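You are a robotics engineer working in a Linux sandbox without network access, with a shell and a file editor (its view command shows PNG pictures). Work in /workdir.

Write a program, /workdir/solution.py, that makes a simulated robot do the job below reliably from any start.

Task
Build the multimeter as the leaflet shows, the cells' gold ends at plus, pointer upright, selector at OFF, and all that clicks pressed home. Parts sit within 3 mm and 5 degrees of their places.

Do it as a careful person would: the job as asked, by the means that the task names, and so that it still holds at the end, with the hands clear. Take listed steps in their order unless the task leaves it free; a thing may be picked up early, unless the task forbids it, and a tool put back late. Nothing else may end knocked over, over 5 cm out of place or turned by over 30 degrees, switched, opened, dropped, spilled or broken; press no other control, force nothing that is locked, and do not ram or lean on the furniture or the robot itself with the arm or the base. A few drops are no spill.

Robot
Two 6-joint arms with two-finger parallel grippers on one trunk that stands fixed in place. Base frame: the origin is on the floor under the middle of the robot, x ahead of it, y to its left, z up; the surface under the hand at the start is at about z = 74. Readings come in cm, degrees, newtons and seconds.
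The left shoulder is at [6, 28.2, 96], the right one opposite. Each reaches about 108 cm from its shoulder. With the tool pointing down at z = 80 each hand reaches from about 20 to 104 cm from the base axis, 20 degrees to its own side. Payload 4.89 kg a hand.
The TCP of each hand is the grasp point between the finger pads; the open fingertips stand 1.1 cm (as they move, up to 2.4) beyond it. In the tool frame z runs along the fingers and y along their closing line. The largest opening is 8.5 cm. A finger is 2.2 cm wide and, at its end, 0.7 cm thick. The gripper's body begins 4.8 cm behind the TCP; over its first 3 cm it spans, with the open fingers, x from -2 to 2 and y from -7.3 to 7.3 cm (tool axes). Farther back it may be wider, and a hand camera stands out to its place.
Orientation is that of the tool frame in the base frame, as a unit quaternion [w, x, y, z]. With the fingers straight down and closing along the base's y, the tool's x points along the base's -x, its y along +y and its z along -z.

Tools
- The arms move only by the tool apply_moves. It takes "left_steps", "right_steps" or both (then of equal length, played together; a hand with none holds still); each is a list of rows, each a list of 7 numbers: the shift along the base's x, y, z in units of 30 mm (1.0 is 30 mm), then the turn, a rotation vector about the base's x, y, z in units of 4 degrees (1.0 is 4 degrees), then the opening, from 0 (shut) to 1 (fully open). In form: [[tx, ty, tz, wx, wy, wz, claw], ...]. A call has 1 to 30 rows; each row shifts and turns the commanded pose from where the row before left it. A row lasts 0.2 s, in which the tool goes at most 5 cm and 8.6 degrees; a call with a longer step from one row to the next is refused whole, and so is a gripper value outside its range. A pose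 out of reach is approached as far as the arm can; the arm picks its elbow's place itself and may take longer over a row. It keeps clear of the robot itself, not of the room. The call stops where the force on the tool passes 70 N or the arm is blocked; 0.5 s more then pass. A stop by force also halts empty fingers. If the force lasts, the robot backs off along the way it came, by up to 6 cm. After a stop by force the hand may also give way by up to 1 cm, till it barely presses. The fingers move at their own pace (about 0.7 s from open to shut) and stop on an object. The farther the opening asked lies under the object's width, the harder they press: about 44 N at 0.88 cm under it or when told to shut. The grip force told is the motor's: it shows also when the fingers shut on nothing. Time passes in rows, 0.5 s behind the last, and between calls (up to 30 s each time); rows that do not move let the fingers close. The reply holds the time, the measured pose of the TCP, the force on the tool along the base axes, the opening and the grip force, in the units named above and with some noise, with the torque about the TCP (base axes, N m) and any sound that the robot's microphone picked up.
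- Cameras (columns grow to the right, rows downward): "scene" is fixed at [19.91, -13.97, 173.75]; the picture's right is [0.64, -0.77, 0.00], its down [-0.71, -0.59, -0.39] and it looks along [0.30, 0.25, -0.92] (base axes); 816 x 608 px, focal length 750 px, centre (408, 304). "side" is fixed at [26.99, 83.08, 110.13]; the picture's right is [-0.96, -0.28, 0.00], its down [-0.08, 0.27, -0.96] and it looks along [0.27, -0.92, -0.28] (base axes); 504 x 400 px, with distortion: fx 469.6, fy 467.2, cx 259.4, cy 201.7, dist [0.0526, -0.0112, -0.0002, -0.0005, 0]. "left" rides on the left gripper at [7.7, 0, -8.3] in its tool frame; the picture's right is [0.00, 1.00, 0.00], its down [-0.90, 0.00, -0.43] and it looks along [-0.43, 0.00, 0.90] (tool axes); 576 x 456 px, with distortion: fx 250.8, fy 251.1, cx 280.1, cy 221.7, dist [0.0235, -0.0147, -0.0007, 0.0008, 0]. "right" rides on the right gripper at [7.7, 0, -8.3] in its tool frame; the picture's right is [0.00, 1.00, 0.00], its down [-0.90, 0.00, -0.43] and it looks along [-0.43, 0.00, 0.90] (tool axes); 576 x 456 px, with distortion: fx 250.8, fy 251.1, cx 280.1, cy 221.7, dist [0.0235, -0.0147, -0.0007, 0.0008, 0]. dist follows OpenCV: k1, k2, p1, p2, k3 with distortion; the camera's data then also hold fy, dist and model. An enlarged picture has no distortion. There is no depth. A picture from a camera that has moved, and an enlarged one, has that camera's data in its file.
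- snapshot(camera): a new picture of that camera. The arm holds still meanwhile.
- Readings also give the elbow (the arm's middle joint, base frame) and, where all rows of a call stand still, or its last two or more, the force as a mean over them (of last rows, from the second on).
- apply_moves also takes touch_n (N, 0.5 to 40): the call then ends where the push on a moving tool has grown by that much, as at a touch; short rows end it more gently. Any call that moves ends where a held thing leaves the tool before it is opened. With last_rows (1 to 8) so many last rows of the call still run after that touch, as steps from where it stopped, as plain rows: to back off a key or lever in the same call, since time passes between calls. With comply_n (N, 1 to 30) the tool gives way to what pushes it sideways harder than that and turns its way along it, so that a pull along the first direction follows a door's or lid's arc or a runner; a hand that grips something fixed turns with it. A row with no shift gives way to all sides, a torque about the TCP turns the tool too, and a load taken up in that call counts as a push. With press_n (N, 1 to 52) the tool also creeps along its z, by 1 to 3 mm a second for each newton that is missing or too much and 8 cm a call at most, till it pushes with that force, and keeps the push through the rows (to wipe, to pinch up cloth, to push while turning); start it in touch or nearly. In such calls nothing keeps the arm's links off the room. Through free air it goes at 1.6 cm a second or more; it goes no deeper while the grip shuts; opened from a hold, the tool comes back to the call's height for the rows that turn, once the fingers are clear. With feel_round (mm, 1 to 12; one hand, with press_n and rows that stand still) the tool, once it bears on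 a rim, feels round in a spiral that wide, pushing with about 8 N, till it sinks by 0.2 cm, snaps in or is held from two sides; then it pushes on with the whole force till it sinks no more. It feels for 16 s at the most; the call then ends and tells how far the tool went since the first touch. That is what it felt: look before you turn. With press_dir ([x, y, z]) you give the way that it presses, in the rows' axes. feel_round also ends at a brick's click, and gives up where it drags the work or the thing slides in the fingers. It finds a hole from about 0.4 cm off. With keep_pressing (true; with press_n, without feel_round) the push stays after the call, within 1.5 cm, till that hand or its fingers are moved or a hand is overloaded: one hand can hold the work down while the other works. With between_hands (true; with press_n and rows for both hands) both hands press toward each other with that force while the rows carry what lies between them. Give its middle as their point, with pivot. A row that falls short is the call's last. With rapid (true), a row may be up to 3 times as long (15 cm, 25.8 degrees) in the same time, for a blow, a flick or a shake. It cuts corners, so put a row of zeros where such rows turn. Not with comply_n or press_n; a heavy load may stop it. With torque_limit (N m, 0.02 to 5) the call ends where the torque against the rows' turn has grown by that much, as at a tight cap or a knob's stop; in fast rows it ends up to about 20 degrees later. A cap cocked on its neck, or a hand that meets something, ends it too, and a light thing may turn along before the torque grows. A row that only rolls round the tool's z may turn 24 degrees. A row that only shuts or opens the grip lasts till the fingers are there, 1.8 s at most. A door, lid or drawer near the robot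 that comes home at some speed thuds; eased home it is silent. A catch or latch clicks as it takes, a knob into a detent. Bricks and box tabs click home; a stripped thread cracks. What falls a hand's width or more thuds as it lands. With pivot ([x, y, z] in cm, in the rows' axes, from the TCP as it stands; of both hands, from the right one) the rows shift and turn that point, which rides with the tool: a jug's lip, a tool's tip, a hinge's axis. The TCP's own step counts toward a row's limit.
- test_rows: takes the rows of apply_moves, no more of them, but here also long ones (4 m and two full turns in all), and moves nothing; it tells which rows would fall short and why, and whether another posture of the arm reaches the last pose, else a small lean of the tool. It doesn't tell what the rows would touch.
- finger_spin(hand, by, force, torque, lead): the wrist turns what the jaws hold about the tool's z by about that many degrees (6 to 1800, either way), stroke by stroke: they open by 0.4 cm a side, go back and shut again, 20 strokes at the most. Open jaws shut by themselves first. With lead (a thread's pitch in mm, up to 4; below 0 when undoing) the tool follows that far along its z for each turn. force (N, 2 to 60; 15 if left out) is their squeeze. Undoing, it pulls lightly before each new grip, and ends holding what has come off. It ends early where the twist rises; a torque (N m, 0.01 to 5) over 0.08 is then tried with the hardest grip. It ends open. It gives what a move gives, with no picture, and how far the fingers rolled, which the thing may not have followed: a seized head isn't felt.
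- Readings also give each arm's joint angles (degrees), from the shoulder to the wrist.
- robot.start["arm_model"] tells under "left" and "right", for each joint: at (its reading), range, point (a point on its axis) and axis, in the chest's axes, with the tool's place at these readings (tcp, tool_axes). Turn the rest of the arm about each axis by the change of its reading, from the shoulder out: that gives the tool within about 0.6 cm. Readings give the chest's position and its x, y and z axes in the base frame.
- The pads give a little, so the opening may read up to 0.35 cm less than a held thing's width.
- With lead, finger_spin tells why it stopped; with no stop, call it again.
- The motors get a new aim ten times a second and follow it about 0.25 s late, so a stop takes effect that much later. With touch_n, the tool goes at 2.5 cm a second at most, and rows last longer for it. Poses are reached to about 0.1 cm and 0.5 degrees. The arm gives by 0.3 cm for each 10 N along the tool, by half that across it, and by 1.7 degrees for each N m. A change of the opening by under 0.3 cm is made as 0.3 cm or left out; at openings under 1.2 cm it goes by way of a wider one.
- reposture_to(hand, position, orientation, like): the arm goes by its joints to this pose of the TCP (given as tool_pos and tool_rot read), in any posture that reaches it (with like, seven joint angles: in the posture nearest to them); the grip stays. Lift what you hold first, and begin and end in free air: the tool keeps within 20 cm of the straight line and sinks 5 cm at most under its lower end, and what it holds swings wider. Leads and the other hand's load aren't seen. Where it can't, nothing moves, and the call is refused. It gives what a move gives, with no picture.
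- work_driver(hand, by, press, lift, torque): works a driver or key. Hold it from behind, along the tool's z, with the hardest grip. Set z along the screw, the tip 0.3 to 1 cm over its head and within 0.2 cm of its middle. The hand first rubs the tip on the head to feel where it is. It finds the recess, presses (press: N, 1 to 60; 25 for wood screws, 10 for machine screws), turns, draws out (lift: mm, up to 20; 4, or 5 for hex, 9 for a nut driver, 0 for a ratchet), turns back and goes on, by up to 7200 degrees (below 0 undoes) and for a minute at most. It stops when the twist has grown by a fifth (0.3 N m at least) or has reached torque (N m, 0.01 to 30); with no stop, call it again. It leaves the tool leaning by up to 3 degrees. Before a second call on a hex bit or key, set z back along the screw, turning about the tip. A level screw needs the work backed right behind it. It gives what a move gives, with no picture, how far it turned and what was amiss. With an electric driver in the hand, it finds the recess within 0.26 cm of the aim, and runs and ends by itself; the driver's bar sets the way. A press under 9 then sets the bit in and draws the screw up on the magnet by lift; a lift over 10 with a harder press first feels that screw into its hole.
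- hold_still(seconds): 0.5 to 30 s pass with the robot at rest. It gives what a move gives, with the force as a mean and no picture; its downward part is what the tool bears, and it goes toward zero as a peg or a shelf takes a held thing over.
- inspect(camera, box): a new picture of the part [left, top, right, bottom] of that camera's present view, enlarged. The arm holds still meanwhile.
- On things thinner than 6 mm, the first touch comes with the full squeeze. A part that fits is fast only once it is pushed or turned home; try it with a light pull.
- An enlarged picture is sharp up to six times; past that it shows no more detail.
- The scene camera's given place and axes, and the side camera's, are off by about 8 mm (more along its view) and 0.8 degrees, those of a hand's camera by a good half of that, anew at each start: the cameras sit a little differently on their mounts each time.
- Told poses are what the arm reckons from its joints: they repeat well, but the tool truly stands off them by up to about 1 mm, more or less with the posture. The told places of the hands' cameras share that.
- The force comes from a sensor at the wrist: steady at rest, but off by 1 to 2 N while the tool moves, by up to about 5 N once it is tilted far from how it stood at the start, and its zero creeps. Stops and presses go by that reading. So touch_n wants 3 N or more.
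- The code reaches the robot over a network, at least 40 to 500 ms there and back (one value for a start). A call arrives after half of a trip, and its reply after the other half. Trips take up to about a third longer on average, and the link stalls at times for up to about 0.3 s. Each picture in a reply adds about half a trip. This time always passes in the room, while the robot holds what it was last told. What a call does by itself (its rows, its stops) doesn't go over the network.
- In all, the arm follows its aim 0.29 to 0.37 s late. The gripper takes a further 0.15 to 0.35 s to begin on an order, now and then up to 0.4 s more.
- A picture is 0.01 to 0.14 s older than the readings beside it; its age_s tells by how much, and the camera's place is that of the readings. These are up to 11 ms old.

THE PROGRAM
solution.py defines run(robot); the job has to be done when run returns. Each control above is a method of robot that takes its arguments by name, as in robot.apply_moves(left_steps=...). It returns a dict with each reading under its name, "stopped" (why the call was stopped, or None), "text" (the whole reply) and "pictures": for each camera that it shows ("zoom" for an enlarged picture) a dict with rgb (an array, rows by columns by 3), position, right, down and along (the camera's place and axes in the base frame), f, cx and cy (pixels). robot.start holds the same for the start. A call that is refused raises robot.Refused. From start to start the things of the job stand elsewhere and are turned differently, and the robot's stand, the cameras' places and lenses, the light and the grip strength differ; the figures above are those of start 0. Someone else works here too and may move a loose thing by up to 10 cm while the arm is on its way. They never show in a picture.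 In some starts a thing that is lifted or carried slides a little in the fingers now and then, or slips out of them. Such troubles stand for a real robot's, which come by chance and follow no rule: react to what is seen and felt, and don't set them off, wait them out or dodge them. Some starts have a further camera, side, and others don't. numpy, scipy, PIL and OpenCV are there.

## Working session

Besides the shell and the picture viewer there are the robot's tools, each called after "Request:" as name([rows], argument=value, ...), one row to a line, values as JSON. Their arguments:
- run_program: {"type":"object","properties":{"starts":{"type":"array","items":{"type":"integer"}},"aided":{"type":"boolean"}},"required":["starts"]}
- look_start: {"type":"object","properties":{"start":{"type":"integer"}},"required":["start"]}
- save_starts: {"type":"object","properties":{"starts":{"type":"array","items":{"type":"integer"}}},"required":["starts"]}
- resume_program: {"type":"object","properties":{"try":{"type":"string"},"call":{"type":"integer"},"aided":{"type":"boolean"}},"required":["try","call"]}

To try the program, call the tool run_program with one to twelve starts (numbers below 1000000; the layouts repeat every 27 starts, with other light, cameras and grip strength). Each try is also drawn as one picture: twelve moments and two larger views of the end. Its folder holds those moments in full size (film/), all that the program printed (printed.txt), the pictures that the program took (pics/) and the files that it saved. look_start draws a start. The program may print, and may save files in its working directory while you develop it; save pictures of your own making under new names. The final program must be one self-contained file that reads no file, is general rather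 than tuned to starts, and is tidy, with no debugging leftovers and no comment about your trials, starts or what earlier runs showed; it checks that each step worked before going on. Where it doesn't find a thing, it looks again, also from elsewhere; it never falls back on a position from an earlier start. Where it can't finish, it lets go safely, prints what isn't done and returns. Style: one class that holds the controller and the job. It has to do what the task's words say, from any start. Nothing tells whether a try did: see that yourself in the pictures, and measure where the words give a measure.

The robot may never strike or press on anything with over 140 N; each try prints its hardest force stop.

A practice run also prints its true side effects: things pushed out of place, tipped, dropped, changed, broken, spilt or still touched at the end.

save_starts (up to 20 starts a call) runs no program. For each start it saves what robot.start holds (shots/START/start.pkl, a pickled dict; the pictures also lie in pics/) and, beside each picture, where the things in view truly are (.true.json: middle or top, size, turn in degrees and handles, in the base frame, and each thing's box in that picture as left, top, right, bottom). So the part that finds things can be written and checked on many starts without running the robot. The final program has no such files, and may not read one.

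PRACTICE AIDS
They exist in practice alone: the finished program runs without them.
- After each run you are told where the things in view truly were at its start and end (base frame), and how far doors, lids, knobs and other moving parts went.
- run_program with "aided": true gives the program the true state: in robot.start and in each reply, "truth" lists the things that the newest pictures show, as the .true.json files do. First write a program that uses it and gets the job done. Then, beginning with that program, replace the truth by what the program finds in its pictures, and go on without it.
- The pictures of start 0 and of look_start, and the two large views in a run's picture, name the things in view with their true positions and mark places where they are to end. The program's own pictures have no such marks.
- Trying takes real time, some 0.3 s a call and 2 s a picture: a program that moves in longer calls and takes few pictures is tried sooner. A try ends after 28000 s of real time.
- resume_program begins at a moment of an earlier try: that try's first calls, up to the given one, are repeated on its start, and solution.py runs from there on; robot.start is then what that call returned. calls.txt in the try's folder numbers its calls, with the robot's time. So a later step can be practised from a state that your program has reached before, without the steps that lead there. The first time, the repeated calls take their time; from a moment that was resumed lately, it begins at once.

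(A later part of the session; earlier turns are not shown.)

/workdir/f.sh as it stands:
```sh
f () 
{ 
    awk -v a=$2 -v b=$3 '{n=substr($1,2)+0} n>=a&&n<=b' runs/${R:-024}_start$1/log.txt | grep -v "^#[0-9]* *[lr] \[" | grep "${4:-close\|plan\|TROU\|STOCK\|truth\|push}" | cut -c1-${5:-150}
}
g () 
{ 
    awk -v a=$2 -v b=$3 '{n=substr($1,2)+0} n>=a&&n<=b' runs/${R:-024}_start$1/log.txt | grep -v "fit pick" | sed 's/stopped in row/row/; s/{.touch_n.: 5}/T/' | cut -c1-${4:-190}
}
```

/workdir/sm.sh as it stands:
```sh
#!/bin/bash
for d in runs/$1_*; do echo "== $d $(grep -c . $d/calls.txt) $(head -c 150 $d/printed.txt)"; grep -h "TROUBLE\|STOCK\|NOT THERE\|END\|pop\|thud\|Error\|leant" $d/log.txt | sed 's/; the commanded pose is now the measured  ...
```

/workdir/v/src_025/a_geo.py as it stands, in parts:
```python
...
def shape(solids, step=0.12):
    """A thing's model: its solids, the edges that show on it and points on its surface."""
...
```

Request:
run_program(starts=[0,2,8,12,13,14,19,21,24,25,26,10], aided=true)

```text
start 0: the program ran to its end; ended at 1753 s after 974 calls; force stops 0; side effects: none; picture: runs/025_start0/film.png
truly, at the start (base frame, cm): meter case middle [59.1, 4.0, 76.3], turned -90.0 degrees; block battery middle [50.9, 17.9, 76.2], turned -133.0 degrees; switch rotor middle [53.3, -15.5, 75.5], turned 114.0 degrees; scale plate middle [61.8, 29.5, 76.3], turned -90.0 degrees; round cell middle [45.1, 29.0, 76.5], turned -90.0 degrees; round cell middle [41.0, 22.5, 75.6], turned -67.0 degrees; battery cover middle [68.6, 20.0, 77.0], turned -95.0 degrees; range board middle [54.4, 29.5, 77.8], turned -90.0 degrees; meter fuse middle [42.4, -22.9, 75.6], turned 98.0 degrees; buzzer middle [64.1, -29.9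, 74.7], turned 0.0 degrees; zero trimmer middle [39.8, -18.1, 75.6], turned -169.0 degrees; range panel middle [41.6, 5.2, 76.5], turned 167.0 degrees; range selector middle [48.5, -9.3, 75.9], turned -89.0 degrees; zero wheel middle [54.3, -5.2, 75.6], turned 36.0 degrees; red jack middle [48.7, -13.1, 75.6], turned -5.0 degrees; black jack middle [47.6, -32.9, 74.7], turned -178.0 degrees
truly, at the end (base frame, cm): meter case middle [59.5, 3.9, 76.3], turned -90.0 degrees; block battery middle [55.0, 3.9, 76.6], turned -90.0 degrees; switch rotor middle [59.5, 4.2, 77.0], turned -162.0 degrees; scale plate middle [65.1, 3.9, 77.2], turned -90.0 degrees; round cell middle [52.7, 1.2, 76.4], turned -89.0 degrees; round cell middle [52.6, 6.6, 76.4], turned -90.0 degrees; battery cover middle [53.9, 3.9, 77.5], turned -90.0 degrees; range board middle [59.5, 3.9, 77.8], turned -90.0 degrees; buzzer middle [58.5, 7.0, 77.1], turned -128.0 degrees; zero trimmer middle [59.5, 1.2, 77.9], turned 0.0 degrees; range panel middle [59.5, 3.9, 76.9], turned -90.0 degrees; range selector middle [59.5, 4.2, 79.6], turned -89.0 degrees; zero wheel middle [59.5, 1.2, 79.2], turned 51.0 degrees; red jack middle [60.8, -0.7, 78.8], turned -154.0 degrees; black jack middle [58.2, -0.7, 78.8], turned 57.0 degrees; meter movement middle [64.1, 3.9, 76.7], turned -90.0 degrees

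start 2: the program ran to its end; ended at 1812 s after 836 calls; force stops 0; side effects: none; picture: runs/025_start2/film.png
truly, at the start (base frame, cm): meter case middle [58.5, 0.4, 76.3], turned -88.0 degrees; block battery middle [55.5, 16.5, 76.2], turned 112.0 degrees; switch rotor middle [71.4, -5.3, 75.5], turned -173.0 degrees; scale plate middle [60.1, 26.0, 76.3], turned -88.0 degrees; round cell middle [40.0, 18.9, 75.6], turned -70.0 degrees; round cell middle [42.7, 11.0, 75.8], turned -95.0 degrees; battery cover middle [66.6, 14.4, 77.0], turned -8.0 degrees; range board middle [52.7, 25.7, 77.8], turned -88.0 degrees; meter fuse middle [45.3, -8.0, 75.2], turned 53.0 degrees; buzzer middle [61.0, -9.0, 75.6], turned 1.0 degrees; zero trimmer middle [44.9, 0.3, 75.6], turned -175.0 degrees; range panel middle [55.2, -15.3, 76.5], turned 180.0 degrees; range selector middle [52.1, -25.5, 75.9], turned 127.0 degrees; zero wheel middle [39.0, -27.2, 74.7], turned 45.0 degrees; red jack middle [57.1, -30.7, 75.6], turned 42.0 degrees; black jack middle [70.4, -26.8, 75.6], turned -132.0 degrees
truly, at the end (base frame, cm): meter case middle [59.0, 0.4, 76.3], turned -87.0 degrees; block battery middle [54.6, 0.2, 76.6], turned 93.0 degrees; switch rotor middle [59.0, 0.7, 77.0], turned 96.0 degrees; scale plate middle [64.6, 0.7, 77.2], turned -87.0 degrees; round cell middle [52.1, 2.8, 76.4], turned -87.0 degrees; round cell middle [52.3, -2.6, 76.4], turned -87.0 degrees; battery cover middle [53.5, 0.1, 77.5], turned -87.0 degrees; range board middle [59.0, 0.4, 77.8], turned -87.0 degrees; meter fuse middle [60.1, 3.8, 77.1], turned -87.0 degrees; buzzer middle [57.9, 3.5, 77.1], turned 4.0 degrees; zero trimmer middle [59.2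, -2.3, 77.9], turned 2.0 degrees; range panel middle [59.0, 0.4, 76.9], turned -87.0 degrees; range selector middle [59.0, 0.7, 79.6], turned -88.0 degrees; zero wheel middle [59.2, -2.3, 79.2], turned -42.0 degrees; red jack middle [60.6, -4.1, 78.8], turned 161.0 degrees; black jack middle [58.0, -4.3, 78.8], turned 169.0 degrees

start 8: the program ran to its end; ended at 2068 s after 966 calls; force stops 0; side effects: none; picture: runs/025_start8/film.png
truly, at the start (base frame, cm): meter case middle [44.1, 4.0, 76.3], turned -90.0 degrees; block battery middle [56.2, 18.2, 76.2], turned -167.0 degrees; switch rotor middle [46.3, -29.3, 75.2], turned -69.0 degrees; scale plate middle [46.8, 29.5, 76.3], turned -90.0 degrees; round cell middle [25.2, 22.4, 75.6], turned -71.0 degrees; round cell middle [28.7, 14.2, 75.6], turned -36.0 degrees; battery cover middle [54.6, 29.6, 77.0], turned -101.0 degrees; range board middle [39.4, 29.5, 77.8], turned -90.0 degrees; meter fuse middle [48.8, -24.2, 75.2], turned -3.0 degrees; buzzer middle [40.8, -20.4, 75.6], turned 145.0 degrees; zero trimmer middle [30.0, -30.9, 75.6], turned -72.0 degrees; range panel middle [43.1, -11.0, 76.5], turned -93.0 degrees; range selector middle [34.6, -16.4, 75.9], turned -79.0 degrees; zero wheel middle [23.3, -6.4, 74.7], turned 154.0 degrees; red jack middle [34.4, -21.5, 75.6], turned 11.0 degrees; black jack middle [31.6, -21.1, 75.6], turned 30.0 degrees
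truly, at the end (base frame, cm): meter case middle [44.5, 4.1, 76.3], turned -90.0 degrees; block battery middle [40.0, 4.1, 76.6], turned -89.0 degrees; switch rotor middle [44.6, 4.4, 77.0], turned 90.0 degrees; scale plate middle [50.1, 4.1, 77.2], turned -90.0 degrees; round cell middle [37.7, 6.8, 76.4], turned -91.0 degrees; round cell middle [37.7, 1.4, 76.4], turned -90.0 degrees; battery cover middle [38.9, 4.1, 77.5], turned 90.0 degrees; range board middle [44.5, 4.1, 77.8], turned -90.0 degrees; buzzer middle [43.5, 7.2, 77.1], turned 146.0 degrees; zero trimmer middle [44.5, 1.4, 77.9], turned -90.0 degrees; range panel middle [44.5, 4.1, 76.9], turned -90.0 degrees; range selector middle [44.5, 4.4, 79.6], turned -90.0 degrees; zero wheel middle [44.5, 1.4, 79.2], turned -113.0 degrees; red jack middle [45.8, -0.5, 78.8], turned -108.0 degrees; black jack middle [43.2, -0.5, 78.8], turned 180.0 degrees; meter movement middle [49.1, 4.1, 76.7], turned -90.0 degrees

start 12: the program ran to its end; ended at 1839 s after 960 calls; force stops 0; side effects: meter wiper on the floor; picture: runs/025_start12/film.png
truly, at the start (base frame, cm): meter case middle [49.1, -1.0, 76.3], turned -90.0 degrees; block battery middle [48.6, 10.3, 76.2], turned -176.0 degrees; switch rotor middle [29.1, -17.4, 75.2], turned 122.0 degrees; scale plate middle [51.8, 24.5, 76.3], turned -90.0 degrees; round cell middle [30.8, 18.7, 75.6], turned -47.0 degrees; round cell middle [35.1, 15.0, 76.5], turned -90.0 degrees; battery cover middle [58.6, 15.0, 77.0], turned -95.0 degrees; range board middle [44.4, 24.5, 77.8], turned -90.0 degrees; meter fuse middle [34.9, 2.4, 75.2], turned 135.0 degrees; buzzer middle [63.4, -8.7, 74.7], turned 98.0 degrees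; zero trimmer middle [43.0, -29.6, 75.6], turned 102.0 degrees; range panel middle [48.1, -16.0, 76.5], turned -93.0 degrees; range selector middle [39.6, -22.8, 75.9], turned 9.0 degrees; zero wheel middle [57.9, -32.1, 75.6], turned 46.0 degrees; red jack middle [39.8, -35.0, 74.7], turned -60.0 degrees; black jack middle [37.1, -16.9, 75.6], turned 25.0 degrees
truly, at the end (base frame, cm): meter case middle [49.3, -1.1, 76.3], turned -90.0 degrees; block battery middle [44.8, -1.2, 76.6], turned -90.0 degrees; scale plate middle [51.8, 24.5, 76.3], turned -90.0 degrees; round cell middle [42.4, 1.5, 76.4], turned -90.0 degrees; round cell middle [42.4, -3.9, 76.4], turned -90.0 degrees; battery cover middle [58.6, 15.0, 77.0], turned -95.0 degrees; range board middle [49.3, -1.1, 77.8], turned -90.0 degrees; meter fuse middle [50.5, 2.3, 77.1], turned 90.0 degrees; buzzer middle [48.3, 2.0, 77.1], turned 68.0 degrees; zero trimmer middle [49.3, -3.8, 77.9], turned 180.0 degrees; range panel middle [48.1, -16.0, 76.5], turned -93.0 degrees; range selector middle [39.6, -22.8, 75.9], turned 9.0 degrees; zero wheel middle [57.9, -32.1, 75.6], turned 46.0 degrees; red jack middle [39.8, -35.0, 74.7], turned -60.0 degrees; black jack middle [37.2, -16.8, 75.6], turned 46.0 degrees; meter movement middle [53.9, -1.1, 76.7], turned -90.0 degrees
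Not done, because the part was not found: rotor, scale, pointer, panel, window, cover, red_jack, black_jack, wheel, selector

start 13: the program ran to its end; ended at 1794 s after 906 calls; force stops 0; side effects: none; picture: runs/025_start13/film.png
truly, at the start (base frame, cm): meter case middle [59.1, -1.0, 76.3], turned -90.0 degrees; block battery middle [57.7, 8.3, 76.2], turned 10.0 degrees; switch rotor middle [67.2, -26.8, 75.5], turned 141.0 degrees; scale plate middle [61.8, 24.5, 76.3], turned -90.0 degrees; round cell middle [41.4, 23.9, 75.6], turned 54.0 degrees; round cell middle [40.9, 10.0, 75.6], turned -43.0 degrees; battery cover middle [69.4, 24.4, 77.0], turned -94.0 degrees; range board middle [54.4, 24.5, 77.8], turned -90.0 degrees; meter fuse middle [50.4, -9.7, 75.2], turned -38.0 degrees; buzzer middle [64.1, -35.3, 74.7], turned -1.0 degrees; zero trimmer middle [40.6, -30.8, 75.6], turned -162.0 degrees; range panel middle [58.1, -16.0, 76.5], turned -93.0 degrees; range selector middle [73.0, -30.0, 75.8], turned -81.0 degrees; zero wheel middle [46.8, -33.5, 75.6], turned -147.0 degrees; red jack middle [44.0, -10.9, 75.6], turned 33.0 degrees; black jack middle [36.2, -22.0, 74.7], turned -100.0 degrees
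truly, at the end (base frame, cm): meter case middle [59.5, -1.0, 76.3], turned -90.0 degrees; block battery middle [55.0, -1.1, 76.6], turned 91.0 degrees; scale plate middle [65.1, -1.0, 77.2], turned -90.0 degrees; round cell middle [52.7, -3.8, 76.4], turned -89.0 degrees; round cell middle [52.7, 1.6, 76.4], turned -89.0 degrees; battery cover middle [53.9, -1.1, 77.5], turned 90.0 degrees; range board middle [59.5, -1.0, 77.8], turned -90.0 degrees; meter fuse middle [60.7, 2.4, 77.2], turned -90.0 degrees; buzzer middle [58.5, 2.0, 77.1], turned 61.0 degrees; zero trimmer middle [59.6, -3.7, 77.9], turned -180.0 degrees; range panel middle [59.5, -1.0, 76.9], turned -90.0 degrees; range selector middle [59.5, -0.7, 79.6], turned -89.0 degrees; zero wheel middle [59.6, -3.7, 79.2], turned -52.0 degrees; red jack middle [60.9, -5.6, 78.8], turned -123.0 degrees; black jack middle [58.3, -5.7, 78.8], turned -56.0 degrees; meter movement middle [64.1, -1.0, 76.7], turned -89.0 degrees

start 14: the program ran to its end; ended at 2145 s after 1089 calls; force stops 0; side effects: none; picture: runs/025_start14/film.png
truly, at the start (base frame, cm): meter case middle [44.1, -1.0, 76.3], turned -90.0 degrees; block battery middle [39.7, 9.1, 76.2], turned 76.0 degrees; switch rotor middle [34.9, -32.5, 75.5], turned 74.0 degrees; scale plate middle [46.8, 24.5, 76.3], turned -90.0 degrees; round cell middle [29.2, 18.6, 76.0], turned 155.0 degrees; round cell middle [27.8, 7.1, 75.6], turned 150.0 degrees; battery cover middle [53.6, 15.0, 77.0], turned -95.0 degrees; range board middle [39.4, 24.5, 77.8], turned -90.0 degrees; meter fuse middle [44.0, -33.5, 75.2], turned 173.0 degrees; buzzer middle [33.0, -1.1, 75.6], turned 148.0 degrees; zero trimmer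 middle [55.5, -24.2, 75.6], turned -4.0 degrees; range panel middle [40.4, -19.1, 76.5], turned 90.0 degrees; range selector middle [43.9, -28.4, 75.9], turned 0.0 degrees; zero wheel middle [23.3, -22.9, 74.7], turned 176.0 degrees; red jack middle [29.5, -11.3, 75.6], turned 13.0 degrees; black jack middle [26.3, -14.9, 75.6], turned 112.0 degrees
truly, at the end (base frame, cm): meter case middle [44.5, -1.1, 76.3], turned -90.0 degrees; block battery middle [40.0, -1.2, 76.7], turned 91.0 degrees; switch rotor middle [44.5, -0.8, 77.0], turned 147.0 degrees; scale plate middle [50.1, -1.1, 77.2], turned -90.0 degrees; round cell middle [37.6, 1.5, 76.4], turned -90.0 degrees; round cell middle [37.7, -3.9, 76.4], turned -90.0 degrees; battery cover middle [38.9, -1.2, 77.5], turned -90.0 degrees; range board middle [44.5, -1.1, 77.8], turned -90.0 degrees; meter fuse middle [45.7, 2.4, 77.1], turned -90.0 degrees; buzzer middle [43.5, 2.0, 77.1], turned 147.0 degrees; zero trimmer middle [44.5, -3.8, 77.9], turned 91.0 degrees; range panel middle [44.5, -1.1, 76.9], turned -90.0 degrees; range selector middle [44.5, -0.8, 79.6], turned -90.0 degrees; zero wheel middle [44.5, -3.8, 79.2], turned 70.0 degrees; red jack middle [45.8, -5.7, 78.8], turned -122.0 degrees; black jack middle [43.2, -5.7, 78.8], turned -57.0 degrees

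start 19: the program ran to its end; ended at 2070 s after 908 calls; force stops 1, the hardest at 70 N; side effects: none; picture: runs/025_start19/film.png
truly, at the start (base frame, cm): meter case middle [54.1, 4.0, 76.3], turned -90.0 degrees; block battery middle [45.9, 19.4, 76.2], turned -84.0 degrees; switch rotor middle [34.0, -19.5, 75.1], turned 103.0 degrees; scale plate middle [56.8, 29.5, 76.3], turned -90.0 degrees; round cell middle [37.4, 28.8, 75.9], turned 176.0 degrees; round cell middle [35.5, 20.2, 75.6], turned -66.0 degrees; battery cover middle [63.6, 20.0, 77.0], turned -95.0 degrees; range board middle [49.4, 29.5, 77.8], turned -90.0 degrees; meter fuse middle [31.1, 19.1, 74.3], turned 38.0 degrees; buzzer middle [38.5, -2.2, 75.6], turned -134.0 degrees; zero trimmer middle [39.3, 6.6, 75.6], turned -20.0 degrees; range panel middle [53.1, -11.0, 76.5], turned -93.0 degrees; range selector middle [63.3, -25.5, 75.9], turned 76.0 degrees; zero wheel middle [31.8, -6.9, 74.7], turned -160.0 degrees; red jack middle [37.9, 9.9, 75.6], turned 87.0 degrees; black jack middle [36.7, 2.6, 75.6], turned 8.0 degrees
truly, at the end (base frame, cm): meter case middle [54.5, 3.8, 76.3], turned -90.0 degrees; block battery middle [50.1, 3.7, 76.6], turned -90.0 degrees; switch rotor middle [54.5, 4.0, 77.0], turned 178.0 degrees; scale plate middle [60.1, 3.8, 77.2], turned -90.0 degrees; round cell middle [47.7, 6.4, 76.4], turned -90.0 degrees; round cell middle [47.7, 1.0, 76.4], turned -90.0 degrees; battery cover middle [48.9, 3.7, 77.5], turned -90.0 degrees; range board middle [54.5, 3.8, 77.8], turned -90.0 degrees; meter fuse middle [55.7, 7.2, 77.1], turned 90.0 degrees; buzzer middle [53.5, 6.9, 77.1], turned -135.0 degrees; zero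 trimmer middle [54.5, 1.1, 77.9], turned 91.0 degrees; range panel middle [54.5, 3.8, 76.9], turned -90.0 degrees; range selector middle [54.5, 4.1, 79.6], turned -90.0 degrees; zero wheel middle [54.5, 1.1, 79.2], turned -52.0 degrees; red jack middle [55.9, -0.8, 78.8], turned -160.0 degrees; black jack middle [53.3, -0.8, 78.8], turned -171.0 degrees

start 21: the program ran to its end; ended at 1722 s after 948 calls; force stops 0; side effects: none; picture: runs/025_start21/film.png
truly, at the start (base frame, cm): meter case middle [49.1, 4.0, 76.3], turned -90.0 degrees; block battery middle [51.6, 18.8, 76.2], turned -79.0 degrees; switch rotor middle [44.4, -28.4, 75.5], turned 165.0 degrees; scale plate middle [51.8, 29.5, 76.3], turned -90.0 degrees; round cell middle [30.2, 33.2, 75.6], turned 179.0 degrees; round cell middle [31.1, 19.6, 75.6], turned -62.0 degrees; battery cover middle [58.6, 20.0, 77.0], turned -95.0 degrees; range board middle [44.4, 29.5, 77.8], turned -90.0 degrees; meter fuse middle [39.1, -20.7, 75.2], turned -114.0 degrees; buzzer middle [50.2, -30.5, 74.7], turned -174.0 degrees; zero trimmer middle [44.2, -20.2, 75.6], turned -81.0 degrees; range panel middle [56.5, -14.9, 76.5], turned -10.0 degrees; range selector middle [61.2, -22.6, 75.9], turned 107.0 degrees; zero wheel middle [61.0, -2.5, 75.6], turned -37.0 degrees; red jack middle [39.4, -8.1, 75.6], turned 47.0 degrees; black jack middle [47.5, -19.5, 75.6], turned 166.0 degrees
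truly, at the end (base frame, cm): meter case middle [49.5, 4.0, 76.3], turned -90.0 degrees; block battery middle [45.0, 4.1, 76.6], turned -90.0 degrees; switch rotor middle [49.5, 4.3, 77.0], turned -121.0 degrees; scale plate middle [55.1, 4.0, 77.2], turned -90.0 degrees; round cell middle [42.6, 6.7, 76.4], turned -90.0 degrees; round cell middle [42.6, 1.3, 76.4], turned -90.0 degrees; battery cover middle [43.9, 4.0, 77.5], turned -90.0 degrees; range board middle [49.5, 4.0, 77.8], turned -90.0 degrees; meter fuse middle [50.7, 7.6, 77.1], turned 90.0 degrees; buzzer middle [48.5, 7.1, 77.1], turned -64.0 degrees; zero trimmer middle [49.5, 1.3, 77.9], turned -91.0 degrees; range panel middle [49.5, 4.0, 76.9], turned -90.0 degrees; range selector middle [49.5, 4.3, 79.6], turned -90.0 degrees; zero wheel middle [49.5, 1.3, 79.2], turned -127.0 degrees; red jack middle [50.8, -0.6, 78.8], turned -150.0 degrees; black jack middle [48.2, -0.6, 78.8], turned -171.0 degrees

start 24: the program ran to its end; ended at 1811 s after 936 calls; force stops 0; side effects: none; picture: runs/025_start24/film.png
truly, at the start (base frame, cm): meter case middle [44.1, -1.0, 76.3], turned -90.0 degrees; block battery middle [31.1, 5.6, 76.2], turned -163.0 degrees; switch rotor middle [24.3, -27.9, 75.2], turned -169.0 degrees; scale plate middle [46.8, 24.5, 76.3], turned -90.0 degrees; round cell middle [25.8, 27.7, 75.6], turned 103.0 degrees; round cell middle [21.9, 20.1, 74.7], turned -85.0 degrees; battery cover middle [53.6, 15.0, 77.0], turned -95.0 degrees; range board middle [39.4, 24.5, 77.8], turned -90.0 degrees; meter fuse middle [25.7, -6.1, 75.2], turned -78.0 degrees; buzzer middle [46.4, -25.3, 75.6], turned -91.0 degrees; zero trimmer middle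 [38.2, -27.2, 75.6], turned 26.0 degrees; range panel middle [43.1, -16.0, 76.5], turned -93.0 degrees; range selector middle [42.7, -31.0, 75.9], turned -162.0 degrees; zero wheel middle [29.6, -2.6, 75.6], turned -3.0 degrees; red jack middle [26.4, 5.7, 75.6], turned -147.0 degrees; black jack middle [32.3, -8.6, 75.6], turned -153.0 degrees
truly, at the end (base frame, cm): meter case middle [44.5, -1.1, 76.3], turned -90.0 degrees; block battery middle [39.9, -1.1, 76.6], turned 91.0 degrees; switch rotor middle [44.4, -0.8, 77.0], turned -109.0 degrees; scale plate middle [50.1, -1.0, 77.2], turned -90.0 degrees; round cell middle [37.6, 1.6, 76.4], turned -90.0 degrees; round cell middle [37.6, -3.8, 76.4], turned -90.0 degrees; battery cover middle [38.9, -1.1, 77.5], turned -90.0 degrees; range board middle [44.5, -1.1, 77.8], turned -90.0 degrees; meter fuse middle [45.6, 2.5, 77.1], turned -90.0 degrees; zero trimmer middle [44.5, -3.8, 77.9], turned -179.0 degrees; range panel middle [44.5, -1.1, 76.9], turned -90.0 degrees; range selector middle [44.5, -0.8, 79.6], turned -90.0 degrees; zero wheel middle [44.5, -3.8, 79.2], turned -67.0 degrees; red jack middle [45.8, -5.7, 78.8], turned 162.0 degrees; black jack middle [43.2, -5.7, 78.8], turned -91.0 degrees; meter movement middle [49.1, -1.0, 76.7], turned -90.0 degrees

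start 25: the program ran to its end; ended at 1027 s after 441 calls; force stops 0; side effects: meter cell0 on the floor; picture: runs/025_start25/film.png
truly, at the start (base frame, cm): meter case middle [49.1, -1.0, 76.3], turned -90.0 degrees; block battery middle [43.4, 15.6, 76.2], turned 172.0 degrees; switch rotor middle [61.7, -6.4, 75.5], turned -9.0 degrees; scale plate middle [51.8, 24.5, 76.3], turned -90.0 degrees; round cell middle [27.9, 24.0, 75.2], turned -138.0 degrees; round cell middle [31.9, 14.6, 75.6], turned 101.0 degrees; battery cover middle [58.6, 15.0, 77.0], turned -95.0 degrees; range board middle [44.4, 24.5, 77.8], turned -90.0 degrees; meter fuse middle [38.4, -19.8, 75.2], turned -55.0 degrees; buzzer middle [34.2, 2.5, 75.6], turned -165.0 degrees; zero trimmer middle [37.5, -26.1, 75.6], turned 171.0 degrees; range panel middle [48.1, -16.0, 76.5], turned -93.0 degrees; range selector middle [61.9, -26.3, 75.9], turned 143.0 degrees; zero wheel middle [36.8, -7.5, 75.6], turned 85.0 degrees; red jack middle [47.9, -26.7, 75.6], turned -44.0 degrees; black jack middle [39.1, -31.0, 75.6], turned 33.0 degrees
truly, at the end (base frame, cm): meter case middle [49.1, -1.0, 76.3], turned -90.0 degrees; block battery middle [43.4, 15.6, 76.2], turned 172.0 degrees; switch rotor middle [61.7, -6.4, 75.5], turned -9.0 degrees; scale plate middle [51.8, 24.5, 76.3], turned -90.0 degrees; round cell middle [-32.6, 36.4, 0.7], turned -9.0 degrees; round cell middle [42.3, 1.7, 76.4], turned -90.0 degrees; battery cover middle [58.6, 15.0, 77.0], turned -95.0 degrees; range board middle [44.4, 24.5, 77.8], turned -90.0 degrees; meter fuse middle [38.4, -19.8, 75.2], turned -55.0 degrees; buzzer middle [34.2, 2.5, 75.6], turned -165.0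 degrees; zero trimmer middle [37.5, -26.1, 75.6], turned 171.0 degrees; range panel middle [48.1, -16.0, 76.5], turned -93.0 degrees; range selector middle [61.9, -26.3, 75.9], turned 143.0 degrees; zero wheel middle [36.8, -7.5, 75.6], turned 85.0 degrees; red jack middle [48.0, -26.6, 75.6], turned 34.0 degrees; black jack middle [39.0, -30.9, 75.6], turned 109.0 degrees
Not done, because the part was not found: second_cell, movement, battery, board, trimmer, buzzer, fuse, rotor, scale, pointer, panel, window, cover, red_jack, black_jack, wheel, selector

start 26: the program ran to its end; ended at 1698 s after 878 calls; force stops 0; side effects: none; picture: runs/025_start26/film.png
truly, at the start (base frame, cm): meter case middle [59.1, -1.0, 76.3], turned -90.0 degrees; block battery middle [52.1, 16.1, 76.2], turned -25.0 degrees; switch rotor middle [51.4, -11.0, 75.5], turned -21.0 degrees; scale plate middle [61.8, 24.5, 76.3], turned -90.0 degrees; round cell middle [43.2, 26.6, 76.0], turned 17.0 degrees; round cell middle [39.9, 10.1, 75.6], turned 127.0 degrees; battery cover middle [68.6, 15.0, 77.0], turned -95.0 degrees; range board middle [54.4, 24.5, 77.8], turned -90.0 degrees; meter fuse middle [51.2, -31.6, 75.2], turned 120.0 degrees; buzzer middle [47.9, -28.2, 75.6], turned -105.0 degrees; zero trimmer middle [54.1, -21.5, 75.6], turned 119.0 degrees; range panel middle [42.4, -1.3, 76.5], turned 3.0 degrees; range selector middle [73.0, -27.4, 75.8], turned -32.0 degrees; zero wheel middle [40.1, -8.7, 75.6], turned -178.0 degrees; red jack middle [48.5, -23.2, 75.6], turned -105.0 degrees; black jack middle [47.1, -17.8, 75.6], turned -129.0 degrees
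truly, at the end (base frame, cm): meter case middle [59.5, -0.9, 76.3], turned -90.0 degrees; block battery middle [55.0, -1.0, 76.6], turned -90.0 degrees; switch rotor middle [59.5, -0.6, 77.0], turned 55.0 degrees; scale plate middle [65.1, -1.0, 77.2], turned -90.0 degrees; round cell middle [52.6, -3.7, 76.4], turned -89.0 degrees; round cell middle [52.6, 1.7, 76.4], turned -90.0 degrees; battery cover middle [53.9, -1.0, 77.5], turned -90.0 degrees; range board middle [59.5, -0.9, 77.8], turned -90.0 degrees; meter fuse middle [60.7, 2.6, 77.1], turned 90.0 degrees; buzzer middle [58.5, 2.2, 77.1], turned -106.0 degrees; zero trimmer middle [59.5, -3.6, 77.9], turned -90.0 degrees; range panel middle [59.5, -0.9, 76.9], turned -90.0 degrees; range selector middle [59.5, -0.6, 79.6], turned -89.0 degrees; zero wheel middle [59.5, -3.6, 79.2], turned -172.0 degrees; red jack middle [60.8, -5.5, 78.8], turned -136.0 degrees; black jack middle [58.2, -5.5, 78.8], turned 170.0 degrees

start 10: the program ran to its end; ended at 1755 s after 952 calls; force stops 0; side effects: none; picture: runs/025_start10/film.png
truly, at the start (base frame, cm): meter case middle [47.1, -0.1, 76.3], turned -89.0 degrees; block battery middle [46.4, 11.6, 76.2], turned 13.0 degrees; switch rotor middle [57.3, -24.8, 75.5], turned 48.0 degrees; scale plate middle [49.2, 25.4, 76.3], turned -89.0 degrees; round cell middle [28.5, 18.6, 75.6], turned -52.0 degrees; round cell middle [28.2, 12.6, 75.6], turned -42.0 degrees; battery cover middle [56.2, 16.1, 77.0], turned -94.0 degrees; range board middle [41.8, 25.3, 77.8], turned -89.0 degrees; meter fuse middle [39.4, -21.2, 75.2], turned 137.0 degrees; buzzer middle [47.9, -26.6, 75.6], turned 14.0 degrees; zero trimmer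 middle [34.5, 0.6, 75.6], turned -30.0 degrees; range panel middle [41.6, -11.6, 76.5], turned -11.0 degrees; range selector middle [46.6, -32.0, 75.9], turned 78.0 degrees; zero wheel middle [32.2, -5.9, 75.6], turned -59.0 degrees; red jack middle [53.5, -34.5, 74.7], turned -2.0 degrees; black jack middle [29.2, -2.2, 75.6], turned -177.0 degrees
truly, at the end (base frame, cm): meter case middle [47.4, -0.2, 76.3], turned -88.0 degrees; block battery middle [42.9, -0.3, 76.6], turned 91.0 degrees; scale plate middle [53.0, 0.0, 77.2], turned -88.0 degrees; round cell middle [40.5, 2.3, 76.4], turned -88.0 degrees; round cell middle [40.6, -3.1, 76.4], turned -89.0 degrees; battery cover middle [41.8, -0.4, 77.5], turned -88.0 degrees; range board middle [47.4, -0.2, 77.8], turned -88.0 degrees; buzzer middle [46.3, 2.9, 77.1], turned 15.0 degrees; zero trimmer middle [47.5, -2.9, 77.9], turned -179.0 degrees; range panel middle [47.4, -0.2, 76.9], turned -88.0 degrees; range selector middle [47.4, 0.1, 79.6], turned -88.0 degrees; zero wheel middle [47.5, -2.9, 79.2], turned -118.0 degrees; red jack middle [48.8, -4.7, 78.8], turned -154.0 degrees; black jack middle [46.2, -4.8, 78.8], turned -106.0 degrees; meter movement middle [52.0, 0.0, 76.7], turned -88.0 degrees; meter pointer middle [52.9, 0.0, 77.8], turned -88.0 degrees
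```

```bash
cd /workdir; ./sm.sh 025 170 12; grep -h -A4 "FORCED" runs/025_*/log.txt | grep FORCED
```

```text
== runs/025_start0 974 
#214   TROUBLE board the part left the fingers ['insert', 'travel', 'follow']
#221   close board moved [-0.68  2.94  1.07] tilt 0 merit 0.00 match 0.31  NOT THERE
#366   TROUBLE buzzer the part left the fingers ['put_down', 'travel', 'follow']
#460   STOCK [] moved {}
#528   close rotor moved [-1.19 -0.05  0.62] tilt 90 merit -0.17 match 0.11  NOT THERE
#648   TROUBLE panel the part left the fingers ['pick', 'rise', 'rise']
#974 END seated 18 t 1753.0
== runs/025_start10 952 
#388   STOCK [] moved {}
#764   TROUBLE red_jack no free way for the right hand ['pick', 'travel']
#952 END seated 18 t 1755.2
== runs/025_start12 960 Not done, because the part was not found: rotor, scale, pointer, panel, window, cover, red_jack, black_jack, wheel, selector
#128   TROUBLE movement the part is not where it was ['pick']
#135   close movement moved [-0.38  1.57  0.81] tilt 90 merit -0.43 match 0.13  NOT THERE
#445      r [26.76, -17.46, 81.46] F[1.1, 0.8, 0.3] w0.0/42.8 ['heard: thud']
#451   close rotor moved [-1.1  -0.51  0.17] tilt 90 merit -0.39 match 0.00  NOT THERE
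#457   close rotor moved [ -4.05  -6.55 -24.  ] tilt 90 merit -0.25 match 0.51  NOT THERE
#471   STOCK ['rotor'] moved {}
#479   close rotor moved [-0.95 -0.93 -0.45] tilt 0 merit -0.43 match 0.03  NOT THERE
#485   close rotor moved [ -6.99  -5.81 -18.04] tilt 90 merit -0.46 match 0.08  NOT THERE
#499   STOCK ['rotor'] moved {}
#507   close rotor moved [-1.45 -0.78 -0.45] tilt 0 merit -0.31 match 0.09  NOT THERE
#513   close rotor moved [ -3.64  -6.58 -18.  ] tilt 90 merit -0.24 match 0.52  NOT THERE
#519   close rotor moved [-0.08  0.34 -0.59] tilt 0 merit -0.38 match 0.10  NOT THERE
== runs/025_start13 906 
#546   close panel moved [ 0.   -0.01 -0.01] tilt 0 merit 0.79 match 0.91  NOT THERE, RIVAL
#560   STOCK [] moved {}
#810   close wheel moved [-1.27 -0.35  0.14] tilt 90 merit -0.12 match 0.18  NOT THERE
#906 END seated 18 t 1793.6
== runs/025_start14 1089 
#111   TROUBLE second_cell the part left the fingers ['insert', 'travel', 'follow']
#120   close second_cell moved [1.8  1.72 1.14] tilt 90 merit -0.04 match 0.34  NOT THERE
#386   TROUBLE trimmer the part is not where it was ['pick']
#542   STOCK [] moved {'window': array([-5.73,  1.36, -0.07])}
#556   TROUBLE fuse the fingers did not close on the part ['pick']
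#930   TROUBLE black_jack the part left the fingers ['insert', 'travel', 'follow']
#1089 END seated 18 t 2145.3
== runs/025_start19 908 
#132   TROUBLE movement the part is not where it was ['pick']
#139   close movement moved [-0.55 -1.64 -0.  ] tilt 90 merit -0.48 match 0.03  NOT THERE
#908 END seated 18 t 2069.7
== runs/025_start2 836 
#183   close battery moved [-1.84 -1.92 -0.  ] tilt 0 merit -0.29 match 0.14  NOT THERE
#836 END seated 18 t 1811.4
== runs/025_start21 948 
#194   TROUBLE battery the part is not where it was ['pick']
#201   close battery moved [-1.86 -1.86 -0.45] tilt 90 merit -0.50 match 0.01  NOT THERE
#207   close battery moved [-5.05  5.08  1.55] tilt 0 merit -0.33 match 0.23  NOT THERE
#221   STOCK [] moved {}
#845   close wheel moved [-1.34 -0.05  0.15] tilt 90 merit -0.06 match 0.33  NOT THERE
#948 END seated 18 t 1721.9
== runs/025_start24 936 
#89   TROUBLE second_cell a pose was out of reach ['pick', 'travel', 'follow']
#282   TROUBLE trimmer the part left the fingers ['put_down', 'travel', 'follow']
#289   close trimmer moved [-3.35  0.67 -1.04] tilt 90 merit 0.37 match 0.51  NOT THERE
#435   STOCK [] moved {}
#842   close wheel moved [-0.99 -0.17  0.  ] tilt 0 merit -0.34 match 0.11  NOT THERE
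#936 END seated 18 t 1810.9
== runs/025_start25 441 Not done, because the part was not found: second_cell, movement, battery, board, trimmer, buzzer, fuse, rotor, scale, pointer, panel, window, cover, r
#55      r [39.39, -22.12, 104.88] F[-1.1, -0.3, 0.3] w8.52/0.1 ['heard: thud, thud, thud']
#89   close second_cell moved [-1.85 -1.51  0.89] tilt 168 merit -0.34 match 0.31 LEANS NOT THERE
#95   close second_cell moved [ -8.45  -8.29 -18.  ] tilt 90 merit -0.39 match 0.22  NOT THERE
#109   STOCK ['second_cell'] moved {}
#117   close second_cell moved [-1.87 -1.5   0.89] tilt 169 merit -0.34 match 0.32 LEANS NOT THERE
#123   close second_cell moved [ -8.2   -8.33 -24.01] tilt 90 merit -0.38 match 0.25  NOT THERE
#137   STOCK ['second_cell'] moved {}
#145   close second_cell moved [-1.88 -1.59  0.89] tilt 169 merit -0.36 match 0.28 LEANS NOT THERE
#151   close second_cell moved [ -8.46  -7.68 -19.09] tilt 90 merit -0.39 match 0.22  NOT THERE
#151   TROUBLE second_cell the part was not found ['locate']
#165   STOCK ['second_cell'] moved {}
#181   TROUBLE second_cell the part was not found ['locate']
== runs/025_start26 878 
#763   close wheel moved [-1.44 -1.09  0.  ] tilt 0 merit -0.43 match 0.16  NOT THERE
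#878 END seated 18 t 1697.5
== runs/025_start8 966 
#89   TROUBLE second_cell the part left the fingers ['pick', 'rise', 'rise']
#293   TROUBLE trimmer something is in the way of the fingers ['pick']
#475   STOCK [] moved {}
#966 END seated 18 t 2067.8
#515   plan FORCED drag rotor [ 53.37 -15.55  75.54]
#408   plan FORCED drag fuse [ 39.39 -21.06  75.25]
#438   plan FORCED drag rotor [ 29.12 -17.45  75.08]
#797   plan FORCED drag wheel [ 46.8  -33.56  75.63]
#41   plan FORCED drag first_cell [29.22 18.63 76.  ]
#681   plan FORCED drag red_jack [37.9   9.93 75.64]
#128   plan FORCED drag movement [66.76 22.32 75.92]
#832   plan FORCED drag wheel [61.05 -2.63 75.66]
#829   plan FORCED drag wheel [29.57 -2.65 75.64]
#750   plan FORCED drag wheel [40.13 -8.67 75.62]
#871   plan FORCED drag wheel [23.27 -6.42 74.78]
```

```bash
cd /workdir; . ./f.sh; export R=025; g 25 20 92 210; echo; g 12 428 452 210; ls runs/025_start25 | head -30
```

```text
#26     T l [36.22, 6.98, 77.38] F[0.1, 0.0, 0.0] w1.33/0.0 ['row 15 (left hand): TOUCH']
#27     T l [36.23, 6.97, 77.37] F[0.2, 0.1, 0.8] w1.33/0.0 ['row 5 (left hand): TOUCH']
#32     T r [40.25, -13.96, 77.33] F[0.1, 0.4, 0.4] w1.27/0.0 ['row 16 (right hand): TOUCH']
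#33     T r [40.25, -13.95, 77.32] F[-0.4, -0.6, 0.3] w1.27/0.1 ['row 5 (right hand): TOUCH']
#35 ready; bench [49.16 -0.98 74.95] missing []
#35   truth second_cell err [0.23 0.04 0.46] tilt 90 vs 11 in case [-25.07 -21.22   0.3 ]
#35 ===== first_cell t 92.0 cpu 66
#41   close first_cell moved [0.02 0.01 0.01] tilt 90 merit 0.84 match 0.89  
#41   truth first_cell err [ 0.1  -0.02  0.07] tilt 90 vs 0 in case [-15.66 -17.23   0.69]
#41   plan S0.8 left lean 11/0 gap 0.23/0.21 w1.45 tip [ 0.4  -0.   -0.05]
#46     T l [31.62, 14.43, 77.6] F[0.2, -0.3, 0.8] w2.04/0.0 ['row 11 (left hand): TOUCH']
#47     T l [31.62, 14.44, 77.6] F[0.0, -0.5, 0.6] w2.04/0.1 
#48      l [31.62, 14.44, 77.6] F[-0.2, -0.1, 0.8] w1.44/14.8 
#48   gripped, tip in part [ 0.45 -0.   -0.06]
#53     T l [42.34, 1.62, 80.21] F[-0.3, -0.6, 0.0] w1.44/19.0 
#55      r [39.39, -22.12, 104.88] F[-1.1, -0.3, 0.3] w8.52/0.1 ['heard: thud, thud, thud']
#58   fit sight [[-0.05  0.01  0.04] [-0.   0.  -0.1] m0.80 n475] [[ 0.02 -0.   -0.02] [-0.   0.1 -0. ] m0.98 n199] off seat [0.14 0.02 1.83] [0.  0.3 0.1]
#61   fit sight [[0.03 0.03 0.01] [ 0.  0. -0.] m0.76 n449] [[ 0.01  0.08 -0.03] [ 0.  -0.1 -0.2] m0.90 n220] off seat [-0.05 -0.    1.57] [-0.  -0.2 -0. ]
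#63     T l [42.33, 1.77, 78.92] F[0.5, -0.5, -0.4] w1.44/17.9 ['row 12 (left hand): TOUCH']
#64     T l [42.33, 1.77, 78.92] F[0.6, -0.5, 0.2] w1.44/18.2 ['row 6 (left hand): TOUCH']
#65     {'press_n': 10} l [42.33, 1.79, 78.5] F[-0.2, -0.5, 3.1] w1.44/18.6 ['heard: snap']
#65   push first_cell held 10 0.55 -> 0.13 CLICK
#66      l [42.29, 1.78, 78.37] F[-0.1, -0.2, 0.7] w1.79/0.1 
#69   fit sight [[-0.03 -0.01  0.01] [-0.   0.   0.1] m0.84 n516] [[ 0.03 -0.06 -0.02] [ 0.  -0.   0.1] m0.98 n243] off seat [-0.01  0.01  0.11] [-0.   0.2 -0. ]
#69   truth first_cell err [ 0.03 -0.03  0.09] tilt 90 vs 14 in case [-2.71 -6.87  1.44]
#70      l [42.28, 1.79, 81.31] F[0.1, -0.5, 0.1] w0.0/37.1 
#73     T l [42.32, 1.7, 79.56] F[0.0, -1.0, 1.5] w0.0/37.3 ['row 12 (left hand): TOUCH']
#74     T l [42.32, 1.69, 79.56] F[0.3, -1.2, 1.3] w0.0/37.4 ['row 5 (left hand): TOUCH']
#75     {'press_n': 16} l [42.36, 1.67, 79.52] F[-2.8, 1.5, 14.7] w0.0/38.1 
#75   push first_cell tips 16 0.09 -> 0.05 CLICK
#78      l [42.26, 1.67, 81.26] F[0.4, -0.3, 0.0] w4.97/0.0 
#80   fit sight [[ 0.05  0.02 -0.01] [-0.  0. -0.] m0.83 n564] [[0.01 0.02 0.08] [-0.   0.1 -0. ] m0.96 n243] off seat [-0.04  0.    0.09] [ 0.   0.1 -0. ]
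#80   truth first_cell err [ 0.05 -0.04  0.05] tilt 90 vs 12 in case [-2.76 -6.89  1.46]
#80 ===== second_cell t 220.7 cpu 80
#89   close second_cell moved [-1.85 -1.51  0.89] tilt 168 merit -0.34 match 0.31 LEANS NOT THERE

#428      l [50.49, 2.36, 83.18] F[0.5, 0.5, -0.3] w4.99/0.0 
#430   fit sight [[ 0.02 -0.05  0.04] [-0.  0. -0.] m0.92 n1490] [[ 0.05 -0.04 -0.05] [-0.   0.7 -0.4] m0.78 n169] off seat [ 0.02  0.   -0.02] [ 0.   0.6 -0.4]
#430   truth fuse err [-0.05 -0.04  0.06] tilt 89 vs 4 in case [-3.46  1.25  2.13]
#430 ===== rotor t 851.9 cpu 155
#438   close rotor moved [-0.04  0.05 -0.14] tilt 29 merit 0.67 match 0.94 LEANS 
#438   truth rotor err [ 0.02 -0.05 -0.12] tilt 29 vs 31 in case [ 16.18 -20.19   0.23]
#438   plan FORCED drag rotor [ 29.12 -17.45  75.08]
#439      r [36.87, -17.48, 86.91] F[1.0, 0.1, 0.5] w0.0/42.2 
#442     T r [29.92, -17.36, 78.64] F[1.1, 0.5, 0.3] w0.0/42.4 ['row 11 (right hand): TOUCH']
#443     T r [29.78, -17.44, 78.28] F[1.2, 0.6, 1.2] w0.0/42.2 
#444     {'press_n': 5} r [26.79, -17.47, 77.46] F[1.3, 0.3, 1.0] w0.0/42.2 
#445      r [26.76, -17.46, 81.46] F[1.1, 0.8, 0.3] w0.0/42.8 ['heard: thud']
#451   close rotor moved [-1.1  -0.51  0.17] tilt 90 merit -0.39 match 0.00  NOT THERE
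0035__survey.pkl
0041_first_cell_close.jpg
0041_first_cell_close.pkl
0044_first_cell_pick.jpg
0044_first_cell_pick.pkl
0058_first_cell_sight.jpg
0058_first_cell_sight.pkl
0061_first_cell_sight.jpg
0061_first_cell_sight.pkl
0069_first_cell_sight.jpg
0069_first_cell_sight.pkl
0080_first_cell_sight.jpg
0080_first_cell_sight.pkl
0089_second_cell_close.jpg
0089_second_cell_close.pkl
0095_second_cell_close.jpg
0095_second_cell_close.pkl
0109_second_cell_survey.pkl
0117_second_cell_close.jpg
0117_second_cell_close.pkl
0123_second_cell_close.jpg
0123_second_cell_close.pkl
0137_second_cell_survey.pkl
0145_second_cell_close.jpg
0145_second_cell_close.pkl
0151_second_cell_close.jpg
0151_second_cell_close.pkl
0165_second_cell_survey.pkl
0181_second_cell_survey.pkl
0197_second_cell_survey.pkl
```

```bash
cd /workdir; ls runs/025_start25/pics | head -40; sed -n 36,58p runs/025_start25/calls.txt | cut -c1-200; ls runs/025_start25/film; cat mm.py
```

```text
000_left.json
000_left.png
000_right.json
000_right.png
000_scene.json
000_scene.png
000_side.json
000_side.png
004_zoom.json
004_zoom.png
005_zoom.json
005_zoom.png
007_zoom.json
007_zoom.png
008_zoom.json
008_zoom.png
009_zoom.json
009_zoom.png
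011_zoom.json
011_zoom.png
013_zoom.json
013_zoom.png
015_zoom.json
015_zoom.png
017_zoom.json
017_zoom.png
018_zoom.json
018_zoom.png
021_zoom.json
021_zoom.png
022_zoom.json
022_zoom.png
024_zoom.json
024_zoom.png
025_zoom.json
025_zoom.png
051_zoom.json
051_zoom.png
055_zoom.json
055_zoom.png
36 122.5 s test_rows
37 126.8 s apply_moves
38 127.3 s inspect
39 128.1 s test_rows
40 130.8 s apply_moves
41 131.3 s inspect
42 141.8 s test_rows
43 148.0 s apply_moves
44 148.5 s inspect
45 150.2 s apply_moves
46 153.8 s apply_moves
47 155.4 s apply_moves
48 157.1 s apply_moves
49 159.1 s apply_moves
50 159.5 s test_rows
51 166.7 s apply_moves
52 168.0 s apply_moves
53 170.2 s apply_moves
54 170.8 s test_rows
55 178.8 s apply_moves
56 181.6 s apply_moves
57 182.0 s inspect
58 182.7 s inspect
00_0s.png
01_28s.png
02_80s.png
03_131s.png
04_189s.png
05_243s.png
06_337s.png
07_419s.png
08_588s.png
09_728s.png
10_952s.png
11_1027s.png
import cv2,numpy as np,sys,glob
ims=[]
for a in sys.argv[1:]:
    r,n=a.split(':'); run,s=r.split('_') if '_' in r else ('022',r)
    for f in sorted(glob.glob('runs/%s_start%s/%04d_*.jpg'%(run,s,int(n)))):
        im=cv2.imread(f); 
        for k in range(0,im.shape[1],576):
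            t=im[:,k:k+576].copy(); cv2.putText(t,a+' '+f.split('_',2)[-1][:-4],(4,18),0,.6,(255,255,0),2); ims.append(t)
ims=[cv2.resize(i,(432,340),interpolation=cv2.INTER_AREA) for i in ims]; ims+=[ims[0]*0]*(-len(ims)%4); cv2.imwrite('v/a.png',np.vstack([np.hstack(ims[i:i+4]) for i in range(0,len(ims),4)]))
```

View /workdir/shots/25/pics/000_scene.png

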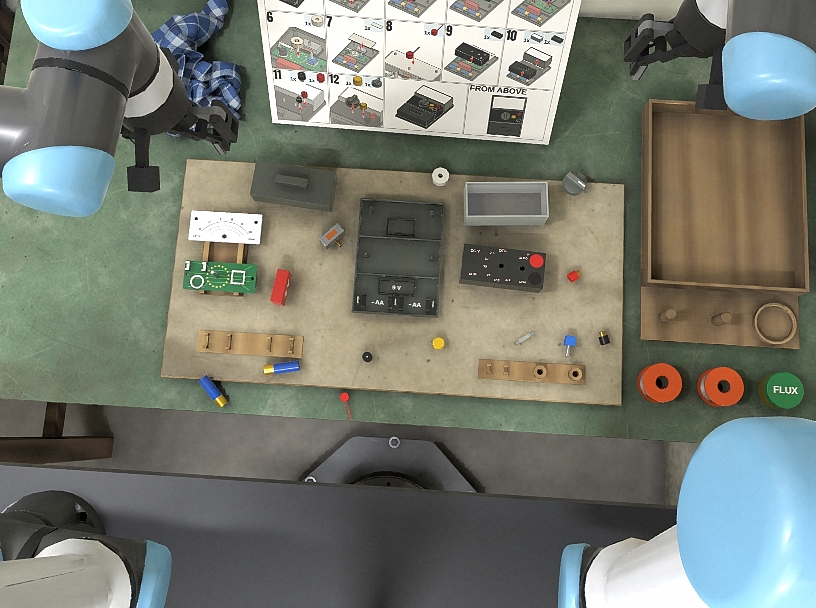

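```bash
cd /workdir; python3 -c "
import cv2,numpy as np,glob
fs=sorted(glob.glob('runs/025_start25/film/*.png'))[:6]
ims=[cv2.imread(f) for f in fs]; print([i.shape for i in ims])
ims=[cv2.resize(i,(600,int(600*i.shape[0]/i.shape[1]))) for i in ims]
cv2.imwrite('v/a.png',np.vstack([np.hstack(ims[:3]),np.hstack(ims[3:])]))"
```

```text
[(400, 640, 3), (400, 640, 3), (400, 640, 3), (400, 640, 3), (400, 640, 3), (400, 640, 3)]
```

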